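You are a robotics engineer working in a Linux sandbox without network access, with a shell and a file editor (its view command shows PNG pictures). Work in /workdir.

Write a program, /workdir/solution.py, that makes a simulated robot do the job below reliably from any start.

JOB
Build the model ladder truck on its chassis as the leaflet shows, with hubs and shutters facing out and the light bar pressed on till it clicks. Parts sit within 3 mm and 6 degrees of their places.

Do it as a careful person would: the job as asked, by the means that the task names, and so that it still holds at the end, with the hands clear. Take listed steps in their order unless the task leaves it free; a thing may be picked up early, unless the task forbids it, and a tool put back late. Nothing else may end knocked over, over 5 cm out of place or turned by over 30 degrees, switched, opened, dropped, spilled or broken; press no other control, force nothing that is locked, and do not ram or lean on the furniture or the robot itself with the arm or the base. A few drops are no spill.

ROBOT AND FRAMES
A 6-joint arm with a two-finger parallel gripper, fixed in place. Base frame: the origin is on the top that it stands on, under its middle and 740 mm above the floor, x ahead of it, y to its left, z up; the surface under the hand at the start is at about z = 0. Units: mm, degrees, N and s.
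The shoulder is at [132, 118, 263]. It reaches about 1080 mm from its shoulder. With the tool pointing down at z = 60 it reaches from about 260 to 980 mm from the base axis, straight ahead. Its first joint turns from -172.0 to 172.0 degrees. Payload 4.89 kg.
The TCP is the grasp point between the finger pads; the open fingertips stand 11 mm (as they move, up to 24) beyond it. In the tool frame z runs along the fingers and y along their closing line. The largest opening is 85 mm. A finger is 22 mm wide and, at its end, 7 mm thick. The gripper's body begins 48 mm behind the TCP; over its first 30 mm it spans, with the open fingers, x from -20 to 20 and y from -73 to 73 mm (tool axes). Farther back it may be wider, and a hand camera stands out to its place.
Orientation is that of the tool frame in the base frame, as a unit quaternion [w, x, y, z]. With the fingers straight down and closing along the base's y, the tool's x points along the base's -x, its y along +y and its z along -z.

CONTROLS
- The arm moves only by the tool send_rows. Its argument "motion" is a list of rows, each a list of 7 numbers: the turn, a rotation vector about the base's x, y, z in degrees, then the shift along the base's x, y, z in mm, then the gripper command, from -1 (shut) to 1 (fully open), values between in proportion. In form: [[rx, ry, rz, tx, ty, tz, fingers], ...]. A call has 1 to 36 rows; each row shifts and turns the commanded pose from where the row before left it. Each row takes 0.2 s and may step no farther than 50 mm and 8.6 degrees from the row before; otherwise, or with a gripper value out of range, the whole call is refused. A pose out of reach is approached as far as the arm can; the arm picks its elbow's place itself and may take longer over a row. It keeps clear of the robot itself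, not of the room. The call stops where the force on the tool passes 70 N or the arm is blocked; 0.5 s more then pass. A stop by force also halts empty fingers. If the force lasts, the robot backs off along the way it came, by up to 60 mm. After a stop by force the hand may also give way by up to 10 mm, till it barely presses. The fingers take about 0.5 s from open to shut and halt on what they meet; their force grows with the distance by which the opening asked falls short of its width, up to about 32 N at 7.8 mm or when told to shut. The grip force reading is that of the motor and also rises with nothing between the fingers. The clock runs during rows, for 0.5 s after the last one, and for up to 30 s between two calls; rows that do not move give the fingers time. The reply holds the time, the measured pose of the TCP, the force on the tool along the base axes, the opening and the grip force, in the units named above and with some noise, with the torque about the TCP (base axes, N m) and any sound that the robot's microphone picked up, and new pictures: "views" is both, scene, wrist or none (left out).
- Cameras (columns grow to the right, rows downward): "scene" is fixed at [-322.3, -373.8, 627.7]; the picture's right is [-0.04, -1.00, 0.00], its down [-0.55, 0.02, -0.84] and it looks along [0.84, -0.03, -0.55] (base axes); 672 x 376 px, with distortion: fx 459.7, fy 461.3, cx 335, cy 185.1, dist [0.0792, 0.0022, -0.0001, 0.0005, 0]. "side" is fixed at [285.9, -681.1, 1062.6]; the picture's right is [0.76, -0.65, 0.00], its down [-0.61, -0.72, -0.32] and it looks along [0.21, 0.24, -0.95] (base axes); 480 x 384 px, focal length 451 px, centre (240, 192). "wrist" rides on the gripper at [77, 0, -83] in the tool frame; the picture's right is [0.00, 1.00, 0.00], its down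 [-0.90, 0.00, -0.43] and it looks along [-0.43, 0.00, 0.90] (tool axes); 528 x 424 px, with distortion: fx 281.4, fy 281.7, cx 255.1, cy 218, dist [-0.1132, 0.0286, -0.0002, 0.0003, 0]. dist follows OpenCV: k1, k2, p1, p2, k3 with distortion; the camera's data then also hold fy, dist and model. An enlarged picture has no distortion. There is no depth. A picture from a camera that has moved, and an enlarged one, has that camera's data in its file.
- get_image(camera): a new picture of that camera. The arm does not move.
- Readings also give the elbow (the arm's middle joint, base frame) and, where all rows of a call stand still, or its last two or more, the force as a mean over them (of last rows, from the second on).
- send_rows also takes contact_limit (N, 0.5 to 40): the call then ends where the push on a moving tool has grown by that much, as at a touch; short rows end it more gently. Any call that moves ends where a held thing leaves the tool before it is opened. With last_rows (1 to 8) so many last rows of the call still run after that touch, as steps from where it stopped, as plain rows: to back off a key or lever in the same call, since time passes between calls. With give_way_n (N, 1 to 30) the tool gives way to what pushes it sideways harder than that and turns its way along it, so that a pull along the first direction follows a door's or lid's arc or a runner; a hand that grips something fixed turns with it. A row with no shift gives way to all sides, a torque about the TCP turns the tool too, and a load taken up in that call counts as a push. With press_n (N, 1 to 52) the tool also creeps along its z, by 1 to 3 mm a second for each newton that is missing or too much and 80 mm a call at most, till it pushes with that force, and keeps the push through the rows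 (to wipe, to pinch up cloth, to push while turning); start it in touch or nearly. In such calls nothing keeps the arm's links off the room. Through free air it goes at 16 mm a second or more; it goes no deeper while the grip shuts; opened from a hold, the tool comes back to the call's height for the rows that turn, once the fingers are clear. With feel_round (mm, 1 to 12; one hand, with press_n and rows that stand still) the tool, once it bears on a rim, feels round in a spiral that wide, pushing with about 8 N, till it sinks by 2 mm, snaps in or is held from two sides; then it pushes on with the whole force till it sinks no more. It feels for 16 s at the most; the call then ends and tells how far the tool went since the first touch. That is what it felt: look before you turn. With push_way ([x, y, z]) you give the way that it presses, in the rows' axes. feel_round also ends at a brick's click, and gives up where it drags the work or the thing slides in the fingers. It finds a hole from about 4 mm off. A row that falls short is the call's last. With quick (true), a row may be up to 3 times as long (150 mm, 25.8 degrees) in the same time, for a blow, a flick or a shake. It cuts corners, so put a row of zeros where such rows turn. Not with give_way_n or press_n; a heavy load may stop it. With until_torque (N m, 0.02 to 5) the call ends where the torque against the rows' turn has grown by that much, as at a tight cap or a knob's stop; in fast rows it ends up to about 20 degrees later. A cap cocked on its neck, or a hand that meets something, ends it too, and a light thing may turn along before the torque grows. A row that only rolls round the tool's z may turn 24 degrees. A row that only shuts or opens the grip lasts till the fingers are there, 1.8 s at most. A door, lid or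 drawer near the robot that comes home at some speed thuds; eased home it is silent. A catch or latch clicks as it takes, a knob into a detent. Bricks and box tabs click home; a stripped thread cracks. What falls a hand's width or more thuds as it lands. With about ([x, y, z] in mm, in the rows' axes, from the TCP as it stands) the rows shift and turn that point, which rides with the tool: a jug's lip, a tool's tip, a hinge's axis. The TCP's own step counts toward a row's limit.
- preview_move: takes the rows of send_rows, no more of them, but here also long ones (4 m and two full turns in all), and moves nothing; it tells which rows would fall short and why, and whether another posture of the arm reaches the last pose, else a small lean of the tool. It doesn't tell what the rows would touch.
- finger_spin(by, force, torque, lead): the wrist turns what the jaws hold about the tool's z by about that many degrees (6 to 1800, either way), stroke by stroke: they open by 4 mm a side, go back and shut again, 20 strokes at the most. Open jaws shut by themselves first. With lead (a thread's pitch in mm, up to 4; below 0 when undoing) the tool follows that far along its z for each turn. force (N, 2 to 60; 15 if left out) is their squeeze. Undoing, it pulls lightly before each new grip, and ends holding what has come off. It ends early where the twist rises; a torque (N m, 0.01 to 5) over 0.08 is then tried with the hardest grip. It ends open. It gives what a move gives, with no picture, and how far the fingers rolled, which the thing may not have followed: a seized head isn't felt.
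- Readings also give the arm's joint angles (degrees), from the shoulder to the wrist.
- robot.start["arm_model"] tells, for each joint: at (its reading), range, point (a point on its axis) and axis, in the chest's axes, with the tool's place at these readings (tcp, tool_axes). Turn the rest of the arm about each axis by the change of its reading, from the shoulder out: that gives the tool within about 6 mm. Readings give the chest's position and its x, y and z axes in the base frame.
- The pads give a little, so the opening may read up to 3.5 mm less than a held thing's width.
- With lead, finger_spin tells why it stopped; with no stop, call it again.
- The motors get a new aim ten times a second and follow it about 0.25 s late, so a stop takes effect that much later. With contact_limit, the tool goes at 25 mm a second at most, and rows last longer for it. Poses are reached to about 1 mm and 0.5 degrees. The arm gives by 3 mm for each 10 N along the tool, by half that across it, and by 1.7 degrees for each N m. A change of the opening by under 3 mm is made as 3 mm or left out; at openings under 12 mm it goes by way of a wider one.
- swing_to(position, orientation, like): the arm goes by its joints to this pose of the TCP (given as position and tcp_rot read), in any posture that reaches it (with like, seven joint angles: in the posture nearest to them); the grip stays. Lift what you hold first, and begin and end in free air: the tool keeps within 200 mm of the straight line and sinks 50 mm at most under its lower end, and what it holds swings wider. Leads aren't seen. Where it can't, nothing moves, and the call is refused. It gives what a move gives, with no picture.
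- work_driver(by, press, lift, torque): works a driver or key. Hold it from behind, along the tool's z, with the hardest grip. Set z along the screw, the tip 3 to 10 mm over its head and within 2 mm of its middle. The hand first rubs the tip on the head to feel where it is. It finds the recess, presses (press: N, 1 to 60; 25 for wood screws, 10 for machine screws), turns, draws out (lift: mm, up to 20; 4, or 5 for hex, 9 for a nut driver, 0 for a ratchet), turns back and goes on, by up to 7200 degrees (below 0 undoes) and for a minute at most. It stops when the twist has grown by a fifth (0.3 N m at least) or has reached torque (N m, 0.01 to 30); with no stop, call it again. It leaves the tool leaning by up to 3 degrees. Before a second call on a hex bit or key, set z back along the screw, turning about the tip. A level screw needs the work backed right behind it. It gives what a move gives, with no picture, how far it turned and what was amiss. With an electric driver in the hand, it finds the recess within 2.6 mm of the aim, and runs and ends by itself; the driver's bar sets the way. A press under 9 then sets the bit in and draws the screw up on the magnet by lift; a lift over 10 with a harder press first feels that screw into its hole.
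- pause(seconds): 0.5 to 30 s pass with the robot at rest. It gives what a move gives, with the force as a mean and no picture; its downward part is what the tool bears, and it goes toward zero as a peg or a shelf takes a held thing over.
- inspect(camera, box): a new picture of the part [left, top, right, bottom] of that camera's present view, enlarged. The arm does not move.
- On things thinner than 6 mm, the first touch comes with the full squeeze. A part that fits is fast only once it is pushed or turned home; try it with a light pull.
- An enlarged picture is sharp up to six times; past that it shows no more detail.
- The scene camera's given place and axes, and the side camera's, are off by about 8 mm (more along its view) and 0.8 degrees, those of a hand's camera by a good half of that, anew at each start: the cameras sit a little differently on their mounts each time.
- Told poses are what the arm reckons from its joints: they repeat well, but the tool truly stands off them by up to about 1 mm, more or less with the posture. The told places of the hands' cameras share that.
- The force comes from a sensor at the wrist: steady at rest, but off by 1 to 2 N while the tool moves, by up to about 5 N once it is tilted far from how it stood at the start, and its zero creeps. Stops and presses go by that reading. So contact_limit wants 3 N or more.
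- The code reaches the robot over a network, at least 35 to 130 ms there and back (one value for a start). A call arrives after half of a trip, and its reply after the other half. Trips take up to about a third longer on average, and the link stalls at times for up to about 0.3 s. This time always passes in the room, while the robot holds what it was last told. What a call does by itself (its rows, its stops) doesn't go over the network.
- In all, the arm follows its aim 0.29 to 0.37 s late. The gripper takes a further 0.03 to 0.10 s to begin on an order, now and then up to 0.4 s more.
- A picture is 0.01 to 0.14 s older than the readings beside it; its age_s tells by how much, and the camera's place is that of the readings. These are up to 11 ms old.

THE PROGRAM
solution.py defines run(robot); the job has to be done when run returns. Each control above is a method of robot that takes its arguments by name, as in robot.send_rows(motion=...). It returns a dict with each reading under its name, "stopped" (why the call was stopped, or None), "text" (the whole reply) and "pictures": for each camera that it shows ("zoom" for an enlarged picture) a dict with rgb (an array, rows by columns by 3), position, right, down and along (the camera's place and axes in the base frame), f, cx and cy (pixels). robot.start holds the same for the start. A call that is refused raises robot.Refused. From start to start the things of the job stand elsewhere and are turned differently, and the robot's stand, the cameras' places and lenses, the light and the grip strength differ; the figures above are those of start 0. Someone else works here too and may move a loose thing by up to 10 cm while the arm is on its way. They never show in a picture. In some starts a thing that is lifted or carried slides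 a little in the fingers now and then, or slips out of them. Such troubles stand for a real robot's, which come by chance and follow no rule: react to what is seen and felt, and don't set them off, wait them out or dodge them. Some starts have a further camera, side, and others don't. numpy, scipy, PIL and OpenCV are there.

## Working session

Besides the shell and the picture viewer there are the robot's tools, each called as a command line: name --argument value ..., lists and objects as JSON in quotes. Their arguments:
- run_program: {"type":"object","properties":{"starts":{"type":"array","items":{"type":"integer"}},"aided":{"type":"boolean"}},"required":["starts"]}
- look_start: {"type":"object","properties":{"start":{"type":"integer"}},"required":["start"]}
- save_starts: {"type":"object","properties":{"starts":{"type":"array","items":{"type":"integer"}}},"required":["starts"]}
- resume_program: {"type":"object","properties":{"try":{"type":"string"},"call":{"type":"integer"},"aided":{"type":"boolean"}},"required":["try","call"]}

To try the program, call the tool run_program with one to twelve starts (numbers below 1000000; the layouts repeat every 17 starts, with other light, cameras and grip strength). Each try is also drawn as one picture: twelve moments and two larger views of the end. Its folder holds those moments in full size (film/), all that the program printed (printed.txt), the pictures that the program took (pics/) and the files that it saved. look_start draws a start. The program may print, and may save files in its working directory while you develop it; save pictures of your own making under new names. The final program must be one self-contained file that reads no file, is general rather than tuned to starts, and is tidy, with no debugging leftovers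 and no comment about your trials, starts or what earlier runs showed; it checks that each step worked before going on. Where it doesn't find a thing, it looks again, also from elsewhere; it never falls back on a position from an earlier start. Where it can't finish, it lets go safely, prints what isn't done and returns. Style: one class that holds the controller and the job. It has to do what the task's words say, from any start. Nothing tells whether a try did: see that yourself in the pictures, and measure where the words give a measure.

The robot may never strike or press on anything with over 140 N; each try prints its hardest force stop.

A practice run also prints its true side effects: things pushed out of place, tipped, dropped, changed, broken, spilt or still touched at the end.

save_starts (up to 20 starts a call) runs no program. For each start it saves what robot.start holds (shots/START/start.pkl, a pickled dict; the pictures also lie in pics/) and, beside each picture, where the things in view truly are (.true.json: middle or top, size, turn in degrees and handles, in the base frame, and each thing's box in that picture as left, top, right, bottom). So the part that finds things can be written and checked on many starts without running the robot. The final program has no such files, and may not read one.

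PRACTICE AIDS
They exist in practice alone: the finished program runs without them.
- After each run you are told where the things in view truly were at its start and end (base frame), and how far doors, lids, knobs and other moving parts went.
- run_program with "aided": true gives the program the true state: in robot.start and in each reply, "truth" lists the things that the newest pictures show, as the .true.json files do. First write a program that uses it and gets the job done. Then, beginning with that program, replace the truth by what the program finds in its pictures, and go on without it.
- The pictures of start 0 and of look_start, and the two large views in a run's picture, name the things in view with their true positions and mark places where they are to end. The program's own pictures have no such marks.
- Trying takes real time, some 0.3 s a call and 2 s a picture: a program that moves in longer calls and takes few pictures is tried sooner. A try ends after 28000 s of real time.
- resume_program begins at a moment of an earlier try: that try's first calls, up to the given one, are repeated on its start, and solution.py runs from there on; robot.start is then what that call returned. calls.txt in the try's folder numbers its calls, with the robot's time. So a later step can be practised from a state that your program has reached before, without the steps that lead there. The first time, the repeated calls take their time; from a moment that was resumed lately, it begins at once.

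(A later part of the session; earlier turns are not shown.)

```bash
cd /workdir; cat dev/motion.py dev/search.py
```

```text
from grasp import *


# ---------------------------------------------------------------- the job

# Sideways offsets (mm) at which a part that does not go on is tried again.
PROBES = [(0, 0), (0, 0), (0.8, 0), (-0.8, 0), (0, 0.8), (0, -0.8), (1.2, 1.2), (-1.2, 1.2), (1.2, -1.2), (-1.2, -1.2)]


def new_piece(name, T=None):
    """One thing of the kit; 'pose' is None while it is not known and 'step' is set once it is on the truck."""
    return Record(name=name, kind=KIT[name], pose=T, step=None, in_hand=None, width=None)


def middle_of(piece):
    return apply(piece.pose, piece.kind.model.middle)


class TruckBuilder:
    """Drives the arm, keeps track of the parts and builds the truck."""

    def __init__(self, robot):
        self.robot = robot
        self.robot = Spy(robot)  # DEV
        self.note(robot.start)
        self.target, self.vagueness = self.tool, np.full(6, 0.05)
        self.grip = float(min(1.0, 2 * self.opening / FULL_OPENING - 1))
        self.told_mount = inverse(self.tool) @ make_view(robot.start["pictures"]["wrist"]).told
        self.mount_error = np.eye(4)
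        self.mat = self.held = None
        self.refused = []
        self.room = np.zeros((0, 5, 3))
        self.chassis = new_piece("chassis")
        self.chassis.step = Record(place=np.eye(4))
        self.pieces = [self.chassis] + [new_piece(step.name) for step in STEPS]

    # ------------------------------------------------------------ moving

    def note(self, reply):
        w, x, y, z = reply["tcp_rot"]
        self.tool = pose(reply["position"], Rotation.from_quat([x, y, z, w]).as_matrix())
        self.opening, self.force = reply["opening"], np.array(reply["ft_force"], float)
        return reply

    def follow(self, path, **options):
        """Send the tool through the poses; returns why it was stopped, if it was."""
        for first in range(0, len(path), 36):
            leg = [self.target, *path[first:first + 36]]
            try:
                reply = self.note(self.robot.send_rows(motion=[[*s, self.grip] for s in steps_along(leg)], **options))
            except self.robot.Refused as reason:
                raise RuntimeError(f"a move was refused: {reason}") from None
            stopped = reply["stopped"] or ("out of reach" if "out of reach" in reply["text"] else None)
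            self.track(leg, stopped, "contact_limit" in options)
            if stopped:
                return stopped
        return None

    def track(self, leg, stopped, feeling):
        """Keep an estimate of the commanded pose, about which the measured one wanders by half a millimetre."""
        end, way = leg[-1], unit(leg[-1][:3, 3] - leg[0][:3, 3])
        if stopped and feeling:
            end = shifted(end, way * ((self.tool[:3, 3] - end[:3, 3]) @ way))
            self.vagueness[3:] += 0.1 * way ** 2
        distance, angle = apart(self.tool, end)
        if (stopped and not feeling) or distance > 5 or angle > 2.5:
            self.vagueness += 100.0
        log("      track", len(leg) - 1, difference(self.tool, end)[3:], np.degrees(difference(self.tool, end)[:3]), self.vagueness[3:])  # DEV
        gain = self.vagueness / (self.vagueness + (1.0 if len(leg) < 13 else 4.0))
        self.target, self.vagueness = nudged(end, gain * difference(self.tool, end)), self.vagueness * (1 - gain) + 0.002

    def reaches(self, path):
        """Whether the arm can go through the poses without meeting the robot's body or its own limits."""
        path = [self.target, *path[::-1][::-(-len(path) // 36)][::-1]]
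        try:
            return "would fall short" not in self.robot.preview_move(motion=[[*s, self.grip] for s in steps_along(path)])
        except self.robot.Refused:
            return False

    def glide(self, goal, step=30.0):
        """Go straight to the goal; it is an error not to get there."""
        self.arrive(self.follow(between(self.target, goal, step, 6.0)[1:]), goal)

    def arrive(self, stopped, goal):
        distance, angle = apart(self.tool, goal)
        if stopped or distance > 6 or angle > 3:
            raise RuntimeError(f"the arm stopped {distance:.0f} mm short: {stopped or 'out of reach'}")

    def known(self, *leave_out):
        return [p for p in self.pieces if p.pose is not None and not any(p is q for q in (self.held, *leave_out))]

    def bodies(self, *leave_out):
        return [(p.kind.model, p.pose) for p in self.known(*leave_out)]

    def site(self, *leave_out):
        """What the hand has to keep clear of."""
        things = np.concatenate([self.room[2:], *[moved(p.pose, p.kind.bulk) for p in self.known(*leave_out)]])
        return Record(mat=self.mat, ground=self.room[:2], things=things, refused=self.refused,
                      all=np.concatenate([self.room[:2], things]))

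    def load(self):
        """The hand and what it holds, in the tool frame."""
        carried = [moved(self.held.in_hand, self.held.kind.bulk)] if self.held else []
        return np.concatenate([hand_bulk(self.opening, self.opening), *carried])

    def route(self, start, goal, margin=14.0):
        """A path to the goal that rises as far as it must to clear everything."""
        line = between(start, goal, 12.0, 4.0)
        load, obstacles = self.load(), self.site().all
        lift, todo = np.zeros(len(line)), np.arange(len(line))
        while len(todo) and lift.max() < 320:
            todo = todo[clearance(moved(raised(line[todo], lift[todo]), load), obstacles, margin) < margin]
            lift[todo] += 8.0
        index = np.arange(len(line))
        lift = np.max(lift - 8.0 * np.maximum(np.abs(index[:, None] - index) - 1, 0), axis=1)
        line = raised(line, lift)
        fine = [*between(start, line[0], 12.0, 4.0), *line, *between(line[-1], goal, 12.0, 4.0)]
        path, longest = [start], 26.0 if self.held else 40.0
        for here, ahead in zip(fine, fine[1:]):
            if np.any(np.greater(apart(path[-1], ahead), (longest, 8.2))):
                path.append(here)
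        return path[1:] + [goal]

    def way_to(self, goal):
        """A path that the arm can follow to the goal, directly or over the middle of the mat, or None."""
        path = self.route(self.target, goal)
        if self.reaches(path):
            return path
        halfway = pose(self.mat[:3, 3] + [0, 0, 190], turn("z", heading(self.mat[:3, 3])) @ DOWN)
        path = self.route(self.target, halfway) + self.route(halfway, goal)
        return path if self.reaches(path) else None

    def travel(self, goal):
        """Go to the goal over everything in the way."""
        path = self.way_to(goal)
        if path is None:
            self.refused.append(goal)
            raise RuntimeError("the arm cannot get there")
        self.arrive(self.follow(path), goal)

    def set_opening(self, width):
        self.grip = float(np.clip(2 * width / FULL_OPENING - 1, -1, 1))
        self.follow([self.target] * 2)

    # ------------------------------------------------------------ looking

    def sighted(self, point, camera):
        """Pixel and depth of a point in the wrist camera's full picture."""
        lens = self.robot.start["pictures"]["wrist"]
        q = apply(inverse(camera), point)
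        xy = q[:2] / max(q[2], 1.0)
        k1, k2 = lens.get("dist", (0, 0))[:2]
        square = min(xy @ xy, 1.5)
        return np.array([lens["cx"], lens["cy"]]) + lens["f"] * xy * (1 + k1 * square + k2 * square ** 2), q[2]

    def photograph(self, point, radius):
        """An enlarged wrist picture of the surroundings of a point."""
        lens = self.robot.start["pictures"]["wrist"]
        size = np.array(lens["rgb"].shape[1::-1])
        pixel, depth = self.sighted(point, self.tool @ self.told_mount @ self.mount_error)
        half = size / 2 * np.clip(2 * radius * lens["f"] / max(depth, 50.0) / size[1], 1 / 6, 1)
        middle = np.clip(pixel, half, size - half)
        frame = np.round([*middle - half, *middle + half]).astype(int).tolist()
        view = make_view(self.robot.inspect(camera="wrist", box=frame)["pictures"]["zoom"])
        view.tool = pose(self.tool[:3, 3], view.told[:3, :3] @ self.told_mount[:3, :3].T)
        view.told = view.tool @ self.told_mount
        view.camera = view.told @ self.mount_error
        DEBUG.tools[DEBUG.calls] = view.tool; pickle.dump((DEBUG.tools, self.told_mount, self.mount_error), open("tools.pkl", "wb"))  # DEV
        view.blockers = [(finger_shape(self.held.width if self.held else self.opening), view.tool)]
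        return view

    def standpoint(self, point, yaw, slant, distance):
        """The tool pose from which the camera sees a point at a slant from the vertical, clear of the fingers."""
        def looking(angle):
            return turn("z", yaw) @ [np.sin(np.radians(angle)), 0, -np.cos(np.radians(angle))]
        along, right = looking(slant + 17), turn("z", yaw)[:, 1]
        camera = pose(point - distance * looking(slant), np.c_[right, np.cross(along, right), along])
        return camera @ inverse(self.told_mount @ self.mount_error)

    def go_look(self, point, yaw, slant, distance, unlike=(), hiders=()):
        """Take the camera to the free standpoint nearest to the one asked for; returns whether there was one."""
        choices = list(itertools.product(range(-180, 180, 15), (0, 15, 30, 45, -15, -30), (1, 1.25, 1.6, 2.1)))
        choices = [(dy, ds, k) for dy, ds, k in choices if 0 <= slant + ds <= 62]
        poses = np.array([self.standpoint(point, yaw + dy, slant + ds, distance * k) for dy, ds, k in choices])
        eyes = (poses @ self.told_mount)[:, :3, 3]
        cost = np.array([abs(dy) / 40 + abs(ds) / 20 + 3 * (k - 1) for dy, ds, k in choices])
        for view in unlike:
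            angle = np.degrees(np.arccos(np.clip(unit(eyes - point) @ unit(view.camera[:3, 3] - point), -1, 1)))
            cost += np.maximum(35 - angle, 0) / 5
        cost += 20 * (cast_all(hiders, point, unit(eyes - point)) < np.inf)
        cost[~reachable(poses, 12.0)] = np.inf
        load, obstacles, refused = self.load(), self.site().all, []
        for k in np.argsort(cost + cramped(poses, ()))[:np.isfinite(cost).sum()]:
            if np.isfinite(cramped(poses[k], refused)) and clearance(moved(poses[k], load), obstacles, 25.0) >= 25.0:
                path = self.way_to(poses[k])
                if path is not None:
                    self.arrive(self.follow(path), poses[k])
                    return True
                refused.append(poses[k])
        return False
class Part2:
    # ------------------------------------------------------------ finding things

    def survey(self, points, slant=8.0):
        return [self.photograph(point, 130.0) for point in points if self.go_look(point, heading(self.mat[:3, 0]), slant, 300.0)]

    def survey_mat(self, slant=8.0, beyond=0.0):
        xs, ys = np.linspace(-375 - beyond, 375 + beyond, 7), np.array([-115 - beyond, 0, 115 + beyond])
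        return self.survey([apply(self.mat, (x, y, 0)) for k, x in enumerate(xs) for y in ys * (-1) ** k], slant)

    def furnish(self, sides):
        """The mat, the table and the leaflet that leans beside the mat, as obstacles."""
        length, width, thickness = MAT_SIZE / [2, 2, 1]
        ground = blocks((length, width, (-60, 0)), (2000, 2000, (-200, -thickness)))
        leaflets = [moved(pose((0, (width + 28) * k, -thickness), turn("z", 90 - 90 * k) @ turn("x", -26)),
                          blocks((218, (0, 60), (0, 325)))) for k in sides]
        self.room = moved(self.mat, np.concatenate([ground, *leaflets]))

    def glimpse_mat(self):
        """A rough pose of the mat from the first pictures, or from new ones with the hand turned elsewhere."""
        pictures = list(self.robot.start["pictures"].values())
        for _ in range(4):
            mat = find_mat([make_view(p) for p in pictures], MAT_SIZE[2], 8)
            if mat is not None:
                return mat
            self.glide(pose(self.tool[:3, 3] + [0, 0, 40], turn("z", 90) @ self.tool[:3, :3]))
            pictures = [self.robot.get_image(camera=c)["pictures"][c] for c in ("scene", "wrist")]
        raise RuntimeError("the mat is not to be seen")

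    def get_bearings(self):
        """Find the mat, the chassis and the parts; the chassis also shows how the camera sits on the hand."""
        self.mat = self.glimpse_mat()
        for slant in (8.0, 20.0, 0.0):
            self.furnish(SIDES)
            views = self.survey_mat(slant)
            plan = make_plan(views, self.mat, (-300, -200), (300, 200), self.room[:1])
            found = detect(plan, self.chassis.kind, FACES[:1], [], self.room[:0], 3)
            if found and found[0].rating > 0.5 and self.calibrate_on(found[0].pose):
                break
        else:
            raise RuntimeError("the chassis is not to be found")
        for view in views:
            view.camera = view.told @ self.mount_error
        mat = find_mat(views, self.chassis.pose[2, 3], 3)
        self.mat = mat @ pose(rotation=turn("z", 180 * (apply(inverse(mat), middle_of(self.chassis))[1] < 0)))
        self.furnish([1])
        self.take_stock(views)

    def calibrate_on(self, T):
        self.chassis.pose, model, stations = T, self.chassis.kind.model, []
        for yaw, slant in [(0, 10), (-80, 10), (-150, 25), (0, 45), (80, 45), (150, 10)]:
            self.go_look(apply(T, (0, 0, 30)), heading(T[:3, 0]) + yaw, slant, 260.0)
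            stations.append([self.photograph(apply(T, (x, 0, 30)), 85.0) for x in (-75, 75)])
        mount_error, T = calibrate(stations, model, T)
        support = fit(sum(stations, []), model, T, spread(1, 1, 1, 1), [0.35]).support
        log("calibrated", off(mount_error, np.eye(4)), T[:3, 3], heading(T[:3, 0]), support)  # DEV
        if support > 0.6:
            self.mount_error, self.chassis.pose = mount_error, T
        return support > 0.6

    def loose(self):
        return [p for p in self.pieces if p.name in SEARCH_ORDER and not p.step and p is not self.held]

    def take_stock(self, views):
        """Check the loose pieces against new views, and search these for the ones that are not where they were."""
        for piece in self.loose():
            near = [] if piece.pose is None else views_of(views, middle_of(piece), 4)
            if near:
                seen = appraise(near, piece.kind.model, piece.pose, spread(1, 2, 1.5, 1), (1.5, 0.8), self.bodies(piece))
                if seen.count > 30 and seen.rating < 0.45:
                    log("gone:", piece.name, rated(seen))  # DEV
                    piece.pose = None
        missing = sorted((p for p in self.loose() if p.pose is None), key=lambda p: SEARCH_ORDER.index(p.name))
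        if not missing:
            return
        supports = np.concatenate([self.room[:1], moved(self.chassis.pose, self.chassis.kind.bulk[:1])])
        plan = make_plan(views, self.mat, (-480, -260), (480, 280), supports)
        leaflet = moved(self.mat, blocks((215, (200, 400), (-20, 100))))
        for upright, least in ((True, 0.56), (False, 0.35)):
            for piece in (p for p in missing if p.pose is None):
                cradled = upright and piece.name == "wheel"
                part = KIT["cradled wheel"] if cradled else piece.kind
                known = [p for p in self.known() if p.name != "cradle" or piece.name != "wheel"]
                found = detect(plan, part, FACES[:1] if upright else distinct_faces(part), known, leaflet, 4 if upright else 8)
                log("search", piece.name, upright, np.array([r.rating for r in found]), *[apply(inverse(self.mat), r.pose[:3, 3]) for r in found[:1]])  # DEV
                if found and found[0].rating > least - 0.06 * cradled:
                    piece.pose = found[0].pose
                    if cradled:
                        self.pieces.append(new_piece("cradle", piece.pose))

    def examine(self, piece):
        """Measure a loose piece in close views from several sides; returns whether it is there."""
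        part, others, views = piece.kind, self.bodies(piece), []
        point, across = middle_of(piece), heading(piece.pose[:3, 1])
        across += 180 * (abs(wrapped(across - heading(-self.tool[:3, 0]))) > 90)
        tolerances = (3, 2, 1.2, 0.8, 0.5, 0.35)
        for yaw, slant in ((25, 12), (-30, 48), (150, 48), (70, 48)):
            self.go_look(point, across + yaw, slant, max(185.0, 2.6 * part.model.radius), views, others)
            views.append(self.photograph(point, part.model.radius + 18))
            if len(views) > 1:
                seen = appraise(views, part.model, piece.pose, spread(4, 4, 4, 3), tolerances, others)
                seen = best_variant(views, part, seen, spread(2, 3, 2, 2), tolerances[1:], others)
                log("examine", piece.name, rated(seen), off(seen.pose, piece.pose))  # DEV
                if seen.lead > 40 or seen.rating < 0.25:
                    break
        level = laid_flat(part.model, seen.pose, self.mat[2, 3])
        if level is not None:
            log("  flat", off(seen.pose, level))  # DEV
            seen = appraise(views, part.model, level, spread(0.1, 2, 2, 0.4), tolerances[-3:], others)
        snap("examine " + piece.name, views, part.model, seen.pose, others)  # DEV
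        if seen.rating < 0.42:
            return False
        piece.pose = seen.pose
        return True

    def locate(self, piece):
        """Measure a loose piece, searching for it, ever more widely, if it is not where it was."""
        for slant, beyond in ((None, 0), (8.0, 0.0), (22.0, 70.0), (0.0, 40.0)):
            if slant is not None:
                piece.pose = None
                self.take_stock(self.survey_mat(slant, beyond))
            if piece.pose is not None and self.examine(piece):
                return
        piece.pose = None
        raise RuntimeError(f"the {piece.name} is not to be found")

    def mounted(self):
        return [p for p in self.pieces if p.step]

    def sight_truck(self, views, others):
        """Fit the truck, as far as it is built, to the views and move what is known of it along."""
        frame = inverse(self.chassis.pose)
        model = shape(*[placed(s, frame @ p.pose) for p in self.mounted() for s in p.kind.model.solids])
        seen = fit(views, model, self.chassis.pose, spread(0.08, 0.5, 1.0, 0.4), (1.5, 1.0, 0.6, 0.4, 0.3), others)
        if seen.support < 0.6:
            wider = fit(views, model, self.chassis.pose, spread(0.08, 3, 6, 0.4), (6, 4, 3, 2, 1.4, 1, 0.6, 0.4, 0.3), others)
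            seen = max(seen, wider, key=lambda r: r.support)
        log("  truck s%.2f n%d" % (seen.support, seen.count), off(seen.pose, self.chassis.pose))  # DEV
        snap("truck", views, model, seen.pose, others)  # DEV
        if seen.support < 0.4:
            raise RuntimeError("the truck is not where it was")
        for piece in self.mounted():
            piece.pose = seen.pose @ frame @ piece.pose
```

```bash
cd /workdir; cat dev/handle.py dev/job.py dev/debug.py; cat dev/rr.py dev/dd.py
```

```text
class Part3:
    # ------------------------------------------------------------ handling

    def feel(self, goal, limit, step=1.0):
        """Go straight to the goal until something pushes back; returns how far short of it the tool stands."""
        way = unit(goal[:3, 3] - self.target[:3, 3])
        self.follow(between(self.target, goal, step, 1.0)[1:], contact_limit=limit)
        return (goal[:3, 3] - self.tool[:3, 3]) @ way

    def rise(self, height):
        """Lift the hand, gently at first."""
        start = self.target
        self.arrive(self.follow([raised(start, h) for h in [2, 5, 9, *np.arange(15, height, 14), height]]), raised(start, height))

    def holds(self, width):
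        return -4.5 < self.opening - width < 2

    def pick(self, piece, move):
        """Take a measured piece, after a last look that it still lies there."""
        model, others = piece.kind.model, self.bodies(piece)
        tips = move.tool[2, 3] + move.tool[2, 2] * tip_reach(move.width) - PAD_WIDTH / 2 * abs(move.tool[2, 0])
        height = apply(piece.pose, model.corners)[:, 2].max() - tips + 12
        self.grip = 2 * move.opening / FULL_OPENING - 1
        self.travel(raised(move.tool, height))
        view = self.photograph(middle_of(piece), model.radius + 15)
        seen = appraise([view], model, piece.pose, spread(0.2, 1, 1, 0.25), (1.2, 0.8, 0.5, 0.35), others)
        log("pick", piece.name, rated(seen), off(seen.pose, piece.pose), "opening", self.opening)  # DEV
        snap("pick " + piece.name, [view], model, seen.pose, others)  # DEV
        if seen.count > 25 and seen.rating < 0.35:
            raise RuntimeError(f"the {piece.name} is not where it was")
        goal = seen.pose @ inverse(piece.pose) @ move.tool
        piece.pose = seen.pose
        self.glide(raised(goal, height))
        short = self.feel(goal, 6.0, 4.0)
        if short > 1.8:
            raise RuntimeError(f"the fingers met something {short:.0f} mm above the {piece.name}")
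        self.set_opening(0.0)
        log("  shut", self.opening, "of", move.width, "at", off(self.tool, goal), self.force)  # DEV
        if not self.holds(move.width):
            self.set_opening(move.opening)
            raise RuntimeError(f"the fingers did not get the {piece.name}")
        self.held, piece.in_hand, piece.width = piece, inverse(move.grip), move.width
        self.rise(max(height, 25.0))
        self.sight_hold()

    def sight_hold(self, radius=None):
        """Measure how the held piece sits between the fingers; returns the view."""
        piece = self.held
        model = piece.kind.model
        if not self.holds(piece.width):
            raise RuntimeError(f"the {piece.name} has left the fingers")
        view = self.photograph(apply(self.tool @ piece.in_hand, model.middle), radius or model.radius + 15)
        own = Record(**{**vars(view), "camera": inverse(view.tool) @ view.camera})
        own.blockers = [(fingers, np.eye(4)) for fingers, _ in view.blockers]
        doubt = np.r_[np.radians([0.5, 5, 0.5]), 3, 0.4, 2]
        seen = appraise([own], model, piece.in_hand, doubt, (2, 1.2, 0.8, 0.5, 0.3, 0.25))
        d = difference(seen.pose, piece.in_hand)  # DEV
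        log("  hold", rated(seen), d[3:], np.degrees(d[:3]), "+-", seen.doubt[[3, 5]], np.degrees(seen.doubt[1:2]), self.opening)  # DEV
        snap("hold " + piece.name, [own], model, seen.pose)  # DEV
        if seen.rating < 0.3:
            raise RuntimeError(f"the {piece.name} sits oddly in the fingers")
        piece.in_hand = seen.pose
        view.blockers.append((model, view.tool @ seen.pose))
        return view

    def let_go(self, opening):
        piece = self.held
        piece.pose, self.held = self.tool @ piece.in_hand, None
        self.set_opening(opening)
        self.rise(50.0)

    def put_down(self, wish=None):
        """Lay the held piece on the mat: at the place wished for or, failing that, at another free one."""
        piece, site = self.held, self.site()
        places = [P for face in distinct_faces(piece.kind) for P in spare_places(piece.kind, face, site, self.tool[:3, 3])]
        places = np.array(places if wish is None else [wish] + places)
        tools = places @ inverse(piece.in_hand)
        cost, opening = hand_costs(raised(tools, 1.0), np.full(len(tools), piece.width), site, FINGER_PLAY, 1.2)
        cost += 8 * (places[:, 2, 2] < 0.9)
        cost[0] -= 20 * (wish is not None)
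        usable = (k for k in np.argsort(cost) if np.isfinite(cost[k]) and self.reaches([raised(tools[k], 20.0), tools[k]]))
        k = next(usable, None)
        if k is None:
            raise RuntimeError(f"there is no place to lay the {piece.name} down")
        self.travel(raised(tools[k], 20.0))
        self.feel(raised(tools[k], 5.0), 5.0, 4.0)
        short = self.feel(raised(tools[k], -3.0), 3.5)
        log("put down", piece.name, k, short - 3, self.force)  # DEV
        self.let_go(opening[k])

    def seat_of(self, step):
        """Where a step's part belongs, going by the part that bears it."""
        host = next((p for p in self.mounted() if p.name == step.host), self.chassis)
        return host.pose @ inverse(host.step.place) @ step.place

    def tool_for(self, step):
        """The tool pose that seats the held piece, in that of its alike turns which suits the hand best."""
        piece = self.held
        holds = [piece.in_hand @ A for A in piece.kind.alike]
        tools = np.array([self.seat_of(step) @ inverse(T) for T in holds])
        widths = np.full(len(tools), piece.width)
        cost, _ = hand_costs(raised(tools, piece.kind.let_go + 1.0), widths, self.site(), [3.5], -0.3)
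        if not np.isfinite(cost.min()):
            raise RuntimeError(f"the {piece.name} cannot be seated as it is held")
        piece.in_hand = holds[cost.argmin()]
        return tools[cost.argmin()]

    def aim(self, step, views):
        """Look at the held piece and the truck from here; returns the tool pose that seats the piece."""
        views.append(self.sight_hold(max(60.0, self.held.kind.model.radius + 15)))
        self.sight_truck(views, [])
        for host in (p for p in self.mounted() if p.name == step.host):
            seen = fit(views, host.kind.model, host.pose, spread(0.1, 0.4, 0.4, 0.15), (0.6, 0.4, 0.3), self.bodies(host))
            log("  host s%.2f n%d" % (seen.support, seen.count), off(seen.pose, host.pose))  # DEV
            host.pose = seen.pose
        return self.seat_of(step) @ inverse(self.held.in_hand)

    def push_on(self, goal, way):
        """Push the held piece along the way to the goal; returns whether it went on."""
        if way[2] > -0.5:
            short = self.feel(shifted(goal, way), 3.5) - 1
        else:
            short = self.feel(shifted(goal, 3 * way), 4.0) - 3
            log("  touch, short", short, self.force, off(self.tool, goal))  # DEV
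            short = self.feel(shifted(goal, 8 * way), 10.0) - 8
        log("  pushed, short", short, self.force, off(self.tool, goal))  # DEV
        return short < max(1.5, self.held.kind.let_go + 0.9)

    def insert(self, step):
        """Carry the held piece to its seat, push it on and let go."""
        piece, views = self.held, []
        seat = self.seat_of(step)
        way = seat[:3, :3] @ piece.kind.way
        back = -way * (piece.kind.entry + 3)
        self.travel(raised(shifted(self.tool_for(step), back), 42.0))
        goal = self.aim(step, views)
        self.glide(raised(shifted(goal, back), 42.0))
        short = self.feel(shifted(goal, back), 5.0, 4.0)
        if short > 1.8:
            raise RuntimeError(f"the {piece.name} met something {short:.0f} mm before its seat")
        for across, along in PROBES:
            goal = shifted(self.aim(step, views), along * seat[:3, 0] + across * np.cross(way, seat[:3, 0]))
            self.glide(shifted(goal, back))
            log("  at gate", off(self.tool, shifted(goal, back)), self.force)  # DEV
            if self.push_on(goal, way):
                self.let_go(piece.width + 7)
                return
            self.glide(shifted(goal, back), 3.0)
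            views = []
        raise RuntimeError(f"the {piece.name} does not go on")

    def check(self, piece, step):
        """Measure a piece that has been put on; returns whether it sits in its place."""
        model, seat = piece.kind.model, self.seat_of(step)
        point, radius = apply(seat, model.middle), max(60.0, model.radius + 15)
        views = [self.photograph(point, radius)]
        inward = heading(self.chassis.pose[:3, 1] * (1 if step.place[1, 3] <= 0 else -1))
        self.go_look(point, inward, 50, max(185.0, 2.6 * model.radius), views)
        views.append(self.photograph(point, radius))
        self.sight_truck(views, [(model, seat)])
        seat = self.seat_of(step)
        seen = appraise(views, model, seat, spread(2, 2, 2, 2), (2.5, 1.5, 0.8, 0.5, 0.3), self.bodies(piece))
        log("check", piece.name, rated(seen), off(seen.pose, seat))  # DEV
        snap("check " + piece.name, views, model, seen.pose, self.bodies(piece))  # DEV
        piece.pose = seen.pose
        distance, angle = apart(seen.pose, seat)
        return seen.rating > 0.4 and distance < 2.2 and angle < 4
class Part4:
    # ------------------------------------------------------------ the steps

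    def plan(self, piece, step):
        """A way to take the piece that the arm can really follow."""
        for _ in range(12):
            move = plan_move(piece.kind, piece.pose, self.seat_of(step), self.site(piece))
            if move is None:
                break
            log("plan w%.0f+%.0f" % (move.width, move.opening - move.width), "tip", move.grip[:3, 3] + move.grip[:3, 2] * tip_reach(move.width), "dir", move.grip[:3, 2], "lean %.0f" % np.degrees(np.arccos(-move.tool[2, 2].clip(-1, 1))), "cost", move.cost, "spare" * (move.spare is not None))  # DEV
            if self.way_to(move.tool) is not None:
                return move
            self.refused.append(move.tool)
        raise RuntimeError(f"there is no way to take the {piece.name}")

    def recover(self):
        """After a mishap, get the hand free and empty."""
        piece = self.held
        if piece and not self.holds(piece.width):
            piece.pose = self.held = None
        self.rise(50.0)
        if self.held:
            self.put_down()

    def mount(self, step):
        piece = next(p for p in self.loose() if p.name == step.name)
        for _ in range(8):
            try:
                self.locate(piece)
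                move = self.plan(piece, step)
                self.pick(piece, move)
                if move.spare is not None:
                    self.put_down(move.spare)
                    continue
                self.insert(step)
                if self.check(piece, step):
                    piece.step = step
                    return
            except RuntimeError as trouble:
                log("TROUBLE", trouble)  # DEV
                self.recover()
        raise RuntimeError(f"the {step.name} could not be mounted")

    def build(self):
        self.get_bearings()
        for step in STEPS:
            self.mount(step)


def run(robot):
    TruckBuilder(robot).build()
from grasp import *
import os, time, pickle
np.set_printoptions(precision=2, suppress=True, linewidth=200)
DEBUG = Record(pictures=0, calls=0, tools={})
def log(*a):
    with open('log.txt', 'a') as f: print(DEBUG.calls, *[np.round(x, 2) if isinstance(x, (float, np.floating)) else x for x in a], file=f)
def off(A, B):
    """A in B's frame"""
    d = difference(inverse(B) @ A, np.eye(4)); return np.r_[d[3:], np.degrees(d[:3])]
def rated(r): return 'r%.2f s%.2f c%.2f n%d' % (r.rating, r.support, r.colour, r.count) + (' lead %.0f' % r.lead if hasattr(r, 'lead') else '')
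def snap(tag, views, model, T, others=()):
    os.makedirs('fits', exist_ok=True); ims = []
    for v in views:
        im = v.rgb[:, :, ::-1].copy()
        for u in project(v, apply(T, visible_edges(v, model, T, 4, others).local))[0]:
            x, y = np.round(u).astype(int); im[y, x] = (255, 0, 255)
        ims.append(im)
    h = max(i.shape[0] for i in ims)
    DEBUG.pictures += 1
    cv2.imwrite('fits/%04d_%s.jpg' % (DEBUG.calls, tag.replace(' ', '_')), np.hstack([np.pad(i, ((0, h - i.shape[0]), (0, 0), (0, 0))) for i in ims]), [1, 88])
class Spy:
    def __init__(s, robot): s.r = robot; s.start = robot.start; s.Refused = robot.Refused
    def __getattr__(s, n):
        def call(**k):
            r = getattr(s.r, n)(**k); DEBUG.calls += 1
            if r.get('stopped') and 'as much as was asked' not in r['stopped']: log('   stopped:', r['stopped'])
            for l in r['text'].split('\n'):
                if n not in ('inspect', 'preview_move') and not l.startswith(('t:', 'position', 'tcp_rot', 'ft_', 'wrist_t', 'opening', 'grasp_f', 'joint', 'elbow', 'chest', 'stopped', 'mean force')): log('   >>', l[:200])
            if 'would fall short' in r: log('   preview:', r['text'][-130:])
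            return r
        return call
"""load a run's pictures: views[call]"""
import sys,json,glob,re; sys.path.insert(0,'/workdir/dev')
from dd import *
def pic(f):
    j=json.load(open(f[:-3]+'json')); j['rgb']=cv2.imread(f)[:,:,::-1].copy(); return j
def load(run,X=np.eye(4),calls=None):
    d=glob.glob('/workdir/runs/%s*'%run)[0]
    n=[int(l.split()[0]) for l in open(d+'/calls.txt') if 'inspect' in l]; fs=sorted(glob.glob(d+'/pics/*_zoom.png'),key=lambda f:int(f.split('/')[-1].split('_')[0]))
    n=n[-len(fs):]
    mount=pose((77,0,-83)); w=make_view(pic(d+'/pics/000_wrist.png')); out={}
    for c,f in zip(n,fs):
        if calls is None or c in calls: v=make_view(pic(f)); v.camera=v.told@X; out[c]=v
    return out
import sys,pickle,glob; sys.path.insert(0,'/workdir/dev')
from grasp import *
np.set_printoptions(precision=2,suppress=True,linewidth=200)
def revive(d,X=np.eye(4)):
    rgb=d['rgb']; tone=cv2.GaussianBlur(np.sqrt(rgb.astype(np.float32)+8)*16,(0,0),0.8)
    return Record(rgb=rgb,tone=tone,f=d['f'],centre=d['centre'],size=np.array(rgb.shape[1::-1]),told=d['told'],camera=d['told']@X,tool=d['tool'],opening=d['opening'],blockers=[(finger_shape(d['opening']),d['tool'])])
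def draw(view,model,T,others=(),spacing=3,scale=1,im=None,col=(255,0,255)):
    if im is None: im=cv2.resize(view.rgb[:,:,::-1],None,fx=scale,fy=scale,interpolation=cv2.INTER_CUBIC)
    m=visible_edges(view,model,T,spacing,others)
    for u in project(view,apply(T,m.local))[0]:
        x,y=np.round((u+.5)*scale-.5).astype(int); im[y,x]=col
    return im
def tile(ims,cols,s=1):
    h=max(i.shape[0] for i in ims); w=max(i.shape[1] for i in ims); rows=-(-len(ims)//cols)
    W=np.zeros((h*rows,w*cols,3),np.uint8)
    for k,i in enumerate(ims): W[(k//cols)*h:(k//cols)*h+i.shape[0],(k%cols)*w:(k%cols)*w+i.shape[1]]=i
    return W if s==1 else cv2.resize(W,None,fx=s,fy=s,interpolation=cv2.INTER_AREA)
NAMES={'model truck chassis':'chassis','model wheel':'wheel','silver bumper':'bumper','cab floor':'cab floor','red cab shell':'cab shell','white cab roof':'cab roof','silver pump house':'pump house','blue water tank':'tank','red side locker':'locker','silver top deck':'deck','yellow ladder pivot':'pivot','black ladder rest':'ladder rest'}
def dataset(f,cal=True):
    d=pickle.load(open(f,'rb')); X=d['X'] if cal else np.eye(4)
    return Record(survey=[revive(v,X) for v in d['survey']],cal=[[revive(v,X) for v in s] for s in d['cal']],X=d['X'],T=d['T'],mat=d['mat'],truth=[(NAMES[t['name']],t) for t in d['truth'] if t['name'] in NAMES])
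SETS=['/workdir/runs/009_start1/data.pkl']+sorted(glob.glob('/workdir/runs/010_*/data.pkl'),key=lambda f:int(f.split('start')[1].split('/')[0]))
```

```bash
cd /workdir; cat dev/detect.py
```

```text
from fit import *


# ---------------------------------------------------------------- finding parts

CELL, LEVEL, DIRECTIONS = 2.0, 3.0, 8
FACES = [np.eye(3), turn("x", 90), turn("x", -90), turn("y", 90), turn("y", -90), turn("x", 180)]


def ramp(value, low, high):
    return np.clip((value - low) / (high - low), 0, 1)


def colour_likeness(rgb):
    """How well each pixel passes for each of the kit's colours."""
    r, g, b = np.moveaxis(np.log(rgb.astype(np.float32) + 6), -1, 0)
    redder, bluer, value = r - g, b - g, rgb.max(-1).astype(np.float32)
    red = ramp(redder + bluer, 0.08, 0.3) * ramp(redder, 0.1, 0.3)
    blue = ramp(bluer - redder, 0.4, 0.6)
    warm = ramp(-bluer, 0.17, 0.33) * ramp(redder, -0.12, 0) * (1 - red)
    green = ramp(-redder - bluer, 0.12, 0.28) * (1 - warm)
    plain = np.clip(1 - red - blue - warm - green, 0, 1)
    likeness = {BLACK: np.maximum(plain * ramp(value, 160, 85), green * ramp(value, 50, 30)),
                SILVER: plain * ramp(value, 60, 150), WHITE: plain * ramp(value, 70, 170),
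                RED: red, BLUE: blue, YELLOW: warm, TAN: warm, GREY: plain * ramp(value, 260, 200),
                CHROME: ramp(value, 65, 115)}
    return np.stack([likeness[k] for k in range(COLOURS)], -1)


def colour_agreement(views, model, T, others=()):
    """The share of the model's visible surface that has its colour in the views, and a weight for that surface."""
    agreeing = area = 0.0
    for view in views:
        eye, size = view.camera[:3, 3], scale(view, apply(T, model.middle))
        corners = project(view, apply(T, model.corners))[0]
        low, high = np.maximum(corners.min(0), 1), np.minimum(corners.max(0), view.size - 2)
        if np.any(high - low < 2):
            continue
        pitch = max(1.5, np.sqrt(np.prod(high - low) / 1200))
        pixels = np.mgrid[low[0]:high[0]:pitch, low[1]:high[1]:pitch].reshape(2, -1).T
        rays = sight(view, pixels)
        distance, face = cast(model, T, eye, rays)
        shows = distance < cast_all([*view.blockers, *others], eye, rays)
        if not shows.any():
            continue
        colour, upward = model.colour[face[shows]], model.normals[face[shows]] @ T[2, :3]
        likeness = colour_likeness(sample(view.rgb, pixels[shows]))
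        own = likeness[np.arange(len(colour)), colour]
        mirrors = np.isin(colour, (SILVER, WHITE)) & (upward < 0.7)
        own = np.where(mirrors, np.maximum(own, 0.7 * (1 - likeness[:, RED]) * (1 - likeness[:, BLUE])), own)
        agreeing, area = agreeing + own.sum() * pitch ** 2 / size, area + len(own) * pitch ** 2 / size
    return agreeing / max(area, 1e-6), area


def plan_layer(views, origin, cells):
    """Colours and edge directions of what lies in one level plane, averaged over the views."""
    total = np.zeros((cells[1], cells[0], COLOURS + DIRECTIONS), np.float32)
    count = np.full(total.shape[:2], 0.3, np.float32)
    angles = np.arange(DIRECTIONS, dtype=np.float32) * np.float32(2 * np.pi / DIRECTIONS)
    for view in views:
        corners = on_level(view, np.array([(0, 0), (1, 0), (0, 1), (1, 1)]) * view.size, origin[2, 3])
        corners = apply(inverse(origin), corners)[:, :2] / CELL
        low, high = np.maximum(corners.min(0), 0).astype(int), np.minimum(corners.max(0), cells).astype(int)
        if np.any(high - low < 4):
            continue
        grid = np.mgrid[low[0]:high[0], low[1]:high[1], :1][..., 0].T * CELL
        pixels = project(view, apply(origin, grid))[0].astype(np.float32)
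        if not hasattr(view, "soft"):
            view.soft = cv2.GaussianBlur(view.rgb, (0, 0), 0.35 * CELL * scale(view, apply(origin, grid.mean((0, 1)))))
        rgb = cv2.remap(view.soft, pixels, None, cv2.INTER_LINEAR, borderMode=cv2.BORDER_REPLICATE)
        tone = np.sqrt(rgb.astype(np.float32) + 8) * 16
        gx, gy = (cv2.Sobel(tone, -1, dx, 1 - dx, scale=1 / 8) for dx in (1, 0))
        along, cross, power = (np.sum(t, 2, keepdims=True) for t in (gx * gx - gy * gy, 2 * gx * gy, gx * gx + gy * gy))
        edges = np.maximum(along * np.cos(angles) + cross * np.sin(angles), 0) / (power + 14.0 ** 2)
        seen = inside(view, pixels, 3)
        window = np.s_[low[1]:high[1], low[0]:high[0]]
        total[window] += np.concatenate([colour_likeness(rgb), edges ** 2], 2) * seen[..., None]
        count[window] += seen
    return np.moveaxis(total * (255 / count[..., None]), 2, 0).astype(np.uint8)


def make_plan(views, frame, low, high, supports):
    """A stack of level plans over a rectangle of the frame; 'supports' are the boxes that things can lie on."""
    margin = 160.0
    origin = frame @ pose((*np.subtract(low, margin), -MAT_SIZE[2]))
    cells = ((np.subtract(high, low) + 2 * margin) / CELL).astype(int)
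    first = int(margin / CELL)
    spots = np.mgrid[first:cells[0] - first:2, first:cells[1] - first:2].reshape(2, -1).T
    points = apply(origin, np.c_[spots * CELL, np.zeros(len(spots))])
    heights = np.zeros((2, len(spots)))
    for support, (height, rim) in itertools.product(supports, zip(heights, (-15, 25))):
        over = np.all(np.abs((points - support[0]) @ support[2:4].T) < support[1, :2] + rim, 1)
        height[over] = np.maximum(height[over], support[0, 2] + support[1, 2] - origin[2, 3])
    either = heights[0] != heights[1]
    spots, ground = np.vstack([spots, spots[either]]), np.round(np.r_[heights[0], heights[1, either]] / LEVEL).astype(int)
    levels = ground.max() + 24
    return Record(views=views, origin=origin, cells=cells, spots=spots, ground=ground, filled=np.zeros(levels, bool),
                  layers=np.zeros((levels, COLOURS + DIRECTIONS, cells[1], cells[0]), np.uint8))


def resting(model, face):
    """The model's pose when it lies on a level plane, turned by 'face', with its middle over the origin."""
    middle = face @ model.middle
    return pose((-middle[0], -middle[1], -(model.corners @ face[2]).min()), face)


def laid_flat(model, T, height):
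    """T set squarely down on the level plane that it nearly lies on, or None."""
    face = max(FACES, key=lambda f: f[2] @ T[2, :3])
    level = resting(model, face)
    level = pose((*apply(T, model.middle)[:2], height), turn("z", heading(T[:3, :3] @ face[0]))) @ level
    rise = apply(T, model.middle)[2] - apply(level, model.middle)[2]
    return level if abs(rise) < 1.5 and apart(T, level)[1] < np.degrees(1.2 / model.radius) + 1 else None


def distinct_faces(part):
    faces = []
    for face in FACES:
        if not any(np.allclose(face[2] @ T[:3, :3], other[2], atol=0.01) for T in part.alike for other in faces):
            faces.append(face)
    return faces


def top_pattern(model, T):
    """Points to test for a model seen from above: on its surface, just beside it and on its edges."""
    eye, random = np.array([0.0, 0.0, 4000.0]), np.random.default_rng(0)
    xy = np.arange(-model.radius - 8, model.radius + 8, 1.0)
    grid = np.stack([*np.meshgrid(xy, xy), np.zeros((len(xy),) * 2)], -1)
    rays = unit(grid.reshape(-1, 3) - eye)
    distance, face = (a.reshape(grid.shape[:2]) for a in cast(model, T, eye, rays))
    grid[..., 2] = np.where(face >= 0, eye[2] + np.minimum(distance, 1e5) * rays[:, 2].reshape(face.shape), 0)
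    away, nearest = ndimage.distance_transform_edt(face < 0, return_indices=True)
    grid[..., 2], colour = grid[..., 2][tuple(nearest)], model.colour[face[tuple(nearest)]]
    share = np.where(face >= 0, np.bincount(colour[face >= 0])[colour] ** -0.5, 0).ravel()
    on = random.choice(share.size, 70, p=share / share.sum())
    beside = random.choice(np.flatnonzero((away > 2.5) & (away < 6)), 40)
    above = Record(camera=pose(eye, np.diag([1.0, -1.0, -1.0])), f=16000.0, centre=np.full(2, 800.0),
                   size=np.full(2, 1600), blockers=[])
    edges = visible_edges(above, model, T, 3)
    on_edge = random.choice(len(edges.local), 140)
    grid, colour = grid.reshape(-1, 3), colour.ravel()
    return Record(points=np.vstack([grid[on], grid[beside], apply(T, edges.local[on_edge])]),
                  colour=np.r_[colour[on], colour[beside]], normal=-heading(edges.normal[on_edge].T),
                  weight=np.r_[np.full(70, 0.45 / 70), np.full(40, -0.25 / 40), np.full(140, 0.8 / 140)] / 255)


def pattern_scores(plan, pattern, spots, ground, yaw, stride):
    """How well a pattern, thinned out by 'stride', agrees with the plan at each spot."""
    direction = np.round((pattern.normal + yaw) * DIRECTIONS / 180).astype(int) % DIRECTIONS
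    channel = np.r_[pattern.colour, COLOURS + direction][::stride]
    x, y, z = np.round(pattern.points[::stride] @ turn("z", yaw).T / [CELL, CELL, LEVEL]).astype(int).T
    z = np.minimum(z, 23)
    for level in np.unique(np.unique(ground)[:, None] + np.unique(z)):
        if not plan.filled[level]:
            plan.layers[level] = plan_layer(plan.views, raised(plan.origin, level * LEVEL), plan.cells)
            plan.filled[level] = True
    a, b, c, _ = plan.layers.strides
    index = (ground * a + spots[:, 1] * c + spots[:, 0])[:, None] + (z * a + channel * b + y * c + x)
    return plan.layers.ravel().take(index, mode="clip").astype(np.float32) @ pattern.weight[::stride].astype(np.float32)


def search_plan(plan, model, face, count, taken):
    """The likeliest poses of a model that lies on the given face, outside the boxes that are taken."""
    T = resting(model, face)
    pattern = top_pattern(model, T)
    step = np.clip(np.degrees(5.0 / model.radius), 3.0, 10.0)
    yaws = np.arange(0, 360, step)
    coarse = np.array([pattern_scores(plan, pattern, plan.spots, plan.ground, yaw, 2) for yaw in yaws])
    best, found = coarse.max(0), []
    middles = apply(plan.origin, np.c_[plan.spots * CELL, plan.ground * LEVEL + apply(T, model.middle)[2]])
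    for block in taken:
        best[np.all(np.abs((middles - block[0]) @ block[2:].T) < block[1] + 4, 1)] = -1
    near = np.mgrid[-3:4, -3:4].reshape(2, -1).T
    for _ in range(8 * count):
        k = best.argmax()
        spots, ground = plan.spots[k] + near, np.full(len(near), plan.ground[k])
        best[(np.abs(plan.spots - plan.spots[k]).max(1) <= 3) & (plan.ground == plan.ground[k])] = -1
        turns = yaws[coarse[:, k].argmax()] + np.add.outer(np.arange(4) * 90, np.arange(-3, 4) * step / 3).ravel()
        fine = np.array([pattern_scores(plan, pattern, spots, ground, yaw, 1) for yaw in turns])
        i, j = np.unravel_index(fine.argmax(), fine.shape)
        found.append((fine[i, j], plan.origin @ pose((*spots[j] * CELL, ground[j] * LEVEL), turn("z", turns[i])) @ T))
    kept = []
    for _, place in sorted(found, key=lambda entry: -entry[0]):
        if all(np.linalg.norm(apply(place, model.middle) - apply(other, model.middle)) > 8 for other in kept):
            kept.append(place)
    return kept[:count]


def appraise(views, model, T, doubt, tolerances, others=(), expected=None):
    """Fit the model and rate it by its edges and colours; 'evidence' grows with what is seen of it."""
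    result = fit(views, model, T, doubt, tolerances, others, expected)
    result.colour, area = colour_agreement(views, model, result.pose, others)
    result.rating = result.support * result.colour
    result.evidence = result.count * (result.support - 0.5) + area * (result.colour - 0.5) / 20
    return result


def best_variant(views, part, first, doubt, tolerances, others=()):
    """The best of a fitted pose and the poses that it is easily mistaken for; 'lead' is by how much."""
    results = [first] + [appraise(views, part.model, first.pose @ T, doubt, tolerances, others) for T in part.mistakes]
    best = max(results, key=lambda r: r.evidence)
    rivals = [r.evidence for r in results if np.any(np.greater(apart(r.pose, best.pose), (4, 20)))]
    best.lead = best.evidence - max(rivals, default=-np.inf)
    return best


def views_of(views, point, count):
    """The views that show a point nearest to their middle."""
    off = [np.abs(project(v, point)[0] / v.size - 0.5).max() for v in views]
    return [views[k] for k in np.argsort(off)[:count] if off[k] < 0.55]


def detect(plan, part, faces, known, barred, count):
    """Rated poses of a part in the plan, the best first, that keep out of the known pieces and barred boxes."""
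    taken = np.concatenate([barred, *[moved(p.pose, p.kind.bulk) for p in known]])
    others, results = [(p.kind.model, p.pose) for p in known], []
    doubt, tolerances = spread(4, 4, 4, 3), (2.5, 1.5, 0.8)
    for face in faces:
        for T in search_plan(plan, part.model, face, count, taken):
            views = views_of(plan.views, apply(T, part.model.middle), 4)
            result = appraise(views, part.model, T, doubt, tolerances, others)
            if result.support > 0.5:
                result = best_variant(views, part, result, doubt, tolerances, others)
            if clearance(moved(result.pose, part.bulk), taken) > -3:
                results.append(result)
    return sorted(results, key=lambda r: -r.rating)


def on_level(view, pixels, height):
    """Where the rays through pixels meet a level plane."""
    rays, eye = sight(view, pixels), view.camera[:3, 3]
    return eye + rays * ((height - eye[2]) / np.minimum(rays[..., 2:], -1e-3))


def is_green(rgb):
    r, g, b = np.moveaxis(rgb.astype(np.float32) + 5, -1, 0)
    return (g * g > 1.22 * r * b) & (g > np.maximum(r, b))


def find_mat(views, height, cell):
    """Pose of the green mat's top, with x along its length, or None."""
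    count = int(3000 / cell)
    plan = np.zeros((count, count), np.uint8)
    for view in views:
        green = cv2.morphologyEx(is_green(cv2.GaussianBlur(view.rgb, (0, 0), 1)).astype(np.uint8),
                                 cv2.MORPH_OPEN, np.ones((3, 3)))
        points = on_level(view, np.argwhere(green)[:, ::-1], height)[:, :2]
        cells = (points[np.linalg.norm(points, axis=1) < 1400] / cell + count / 2).astype(int)
        plan[cells[:, 1], cells[:, 0]] = 1
    plan = cv2.morphologyEx(plan, cv2.MORPH_CLOSE, np.ones((3, 3)))
    plan = cv2.morphologyEx(plan, cv2.MORPH_OPEN, np.ones((3, 3)))
    labels = cv2.connectedComponents(cv2.dilate(plan, np.ones((int(120 / cell),) * 2)))[1] * plan
    if not labels.any():
        return None
    cells = np.argwhere(labels == np.bincount(labels[labels > 0]).argmax())[:, ::-1]
    middle, size, angle = cv2.minAreaRect(((cells + 0.5 - count / 2) * cell).astype(np.float32))
    angle += 90 * (size[1] > size[0])
    angle += 180 * (abs(wrapped(angle - heading(middle))) > 90)
    return pose((*middle, height), turn("z", angle))
```

```bash
cd /workdir; ls runs | tail -8; ls runs/017*; cat dev/x_track.py; tail -60 runs/018*/log.txt 2>/dev/null | cut -c1-160 | head -70
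```

```text
011_start1
012_start1
013_start1
014_start1
015_start1
016_start1
017_start1
018_start1
calls.txt
film
film.png
fits
log.txt
pics
printed.txt
solution.py
tools.pkl
from grasp import *
def run(robot):
    b=TruckBuilder(robot); cmd=b.tool
    def go(goal,step=26,n=None,pre=False,**k):
        nonlocal cmd
        path=between(cmd,goal,step,8.0) if n is None else [cmd]+[goal]*n
        rows=[[*s,1] for s in steps_along(path)]
        if pre: robot.preview_move(motion=rows)
        r=b.note(robot.send_rows(motion=rows,**k)); cmd=goal
        d=difference(b.tool,goal); rad=unit((goal[:3,3]-BASE_AXIS)*[1,1,0]); tan=np.cross([0,0,1],rad)
        return '%5.1f %4.1f %4.1f'%(d[3:]@tan,d[3:]@rad,d[5])
    for p,yaw,lean,pre in [((600,-400,150),-120,0,0),((650,-150,150),60,0,0),((450,-500,150),-150,0,1),((700,-300,150),90,0,1),((500,-550,150),90,35,0),((700,-300,150),-100,0,0),((600,-500,150),-100,0,0),((750,-200,150),-100,0,0),((750,-200,150),100,0,0)]:
        G=pose(p,turn('y',-lean)@turn('z',yaw)@DOWN)
        out=[go(G,pre=pre)]+[go(G,n=1) for _ in range(2)]+[go(G,n=10)]+[go(raised(G,-20),4)]+[go(shifted(G,[4,4,-20]),4),go(raised(G,-20),4)]
        log(p,yaw,' | '.join(out))
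0 (600, -400, 150) -120   0.7 -0.1 -1.5 |   0.6  0.0 -0.5 |   0.6  0.0 -0.5 |   0.6  0.0 -0.5 |   0.8  0.0 -1.0 |   0.7 -0.8 -0.9 |   0.6  0.0  0.1
0 (650, -150, 150) 60   1.7  0.4  0.7 |   1.4  0.3  0.3 |   1.3  0.4  0.3 |   1.3  0.4  0.3 |   0.3  0.8  1.7 |   0.7  0.0  1.4 |   1.5  0.6  0.1
0 (450, -500, 150) -150   0.5  0.9 -0.8 |   0.6  0.9 -0.9 |   0.6  0.9 -0.9 |   0.6  0.9 -0.9 |   0.9  0.5 -0.5 |   0.6  0.9 -0.6 |   1.1  0.5 -0.8
0 (700, -300, 150) 90   1.6 -0.3  0.3 |   1.3 -0.3  0.5 |   1.3 -0.3  0.4 |   1.3 -0.3  0.4 |   1.6 -0.1  0.3 |   0.9 -0.3  0.1 |   1.4 -0.3  0.1
0 (500, -550, 150) 90   0.7 -1.2  0.1 |   1.1 -1.2  0.0 |   1.1 -1.2  0.0 |   1.1 -1.2  0.0 |   1.0 -1.5 -0.5 |   0.2 -1.1 -0.7 |   1.0 -1.2 -0.8
0 (700, -300, 150) -100   0.6 -0.7  0.0 |   0.6 -0.8  0.0 |   0.6 -0.8  0.0 |   0.5 -0.8  0.0 |   0.9 -0.5 -0.7 |   0.3 -0.6 -0.6 |   0.8 -0.5  0.4
0 (600, -500, 150) -100   0.9 -1.0 -0.1 |   0.9 -1.0 -0.2 |   0.9 -1.0 -0.2 |   0.9 -1.0 -0.2 |   1.1 -0.9 -0.6 |   0.2 -0.8 -0.7 |   1.0 -0.9  0.3
0 (750, -200, 150) -100   1.5 -1.2 -0.4 |   1.4 -1.3 -0.5 |   1.4 -1.3 -0.5 |   1.4 -1.3 -0.5 |   0.4 -0.1  0.8 |   0.9 -0.9 -0.1 |   1.5 -0.8 -0.8
0 (750, -200, 150) 100   1.8 -1.0 -1.0 |   1.8 -1.0 -1.1 |   1.8 -1.1 -1.1 |   1.8 -1.1 -1.1 |   1.8 -0.9 -0.6 |   1.0 -1.2 -0.8 |   1.1 -0.7 -0.9
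```

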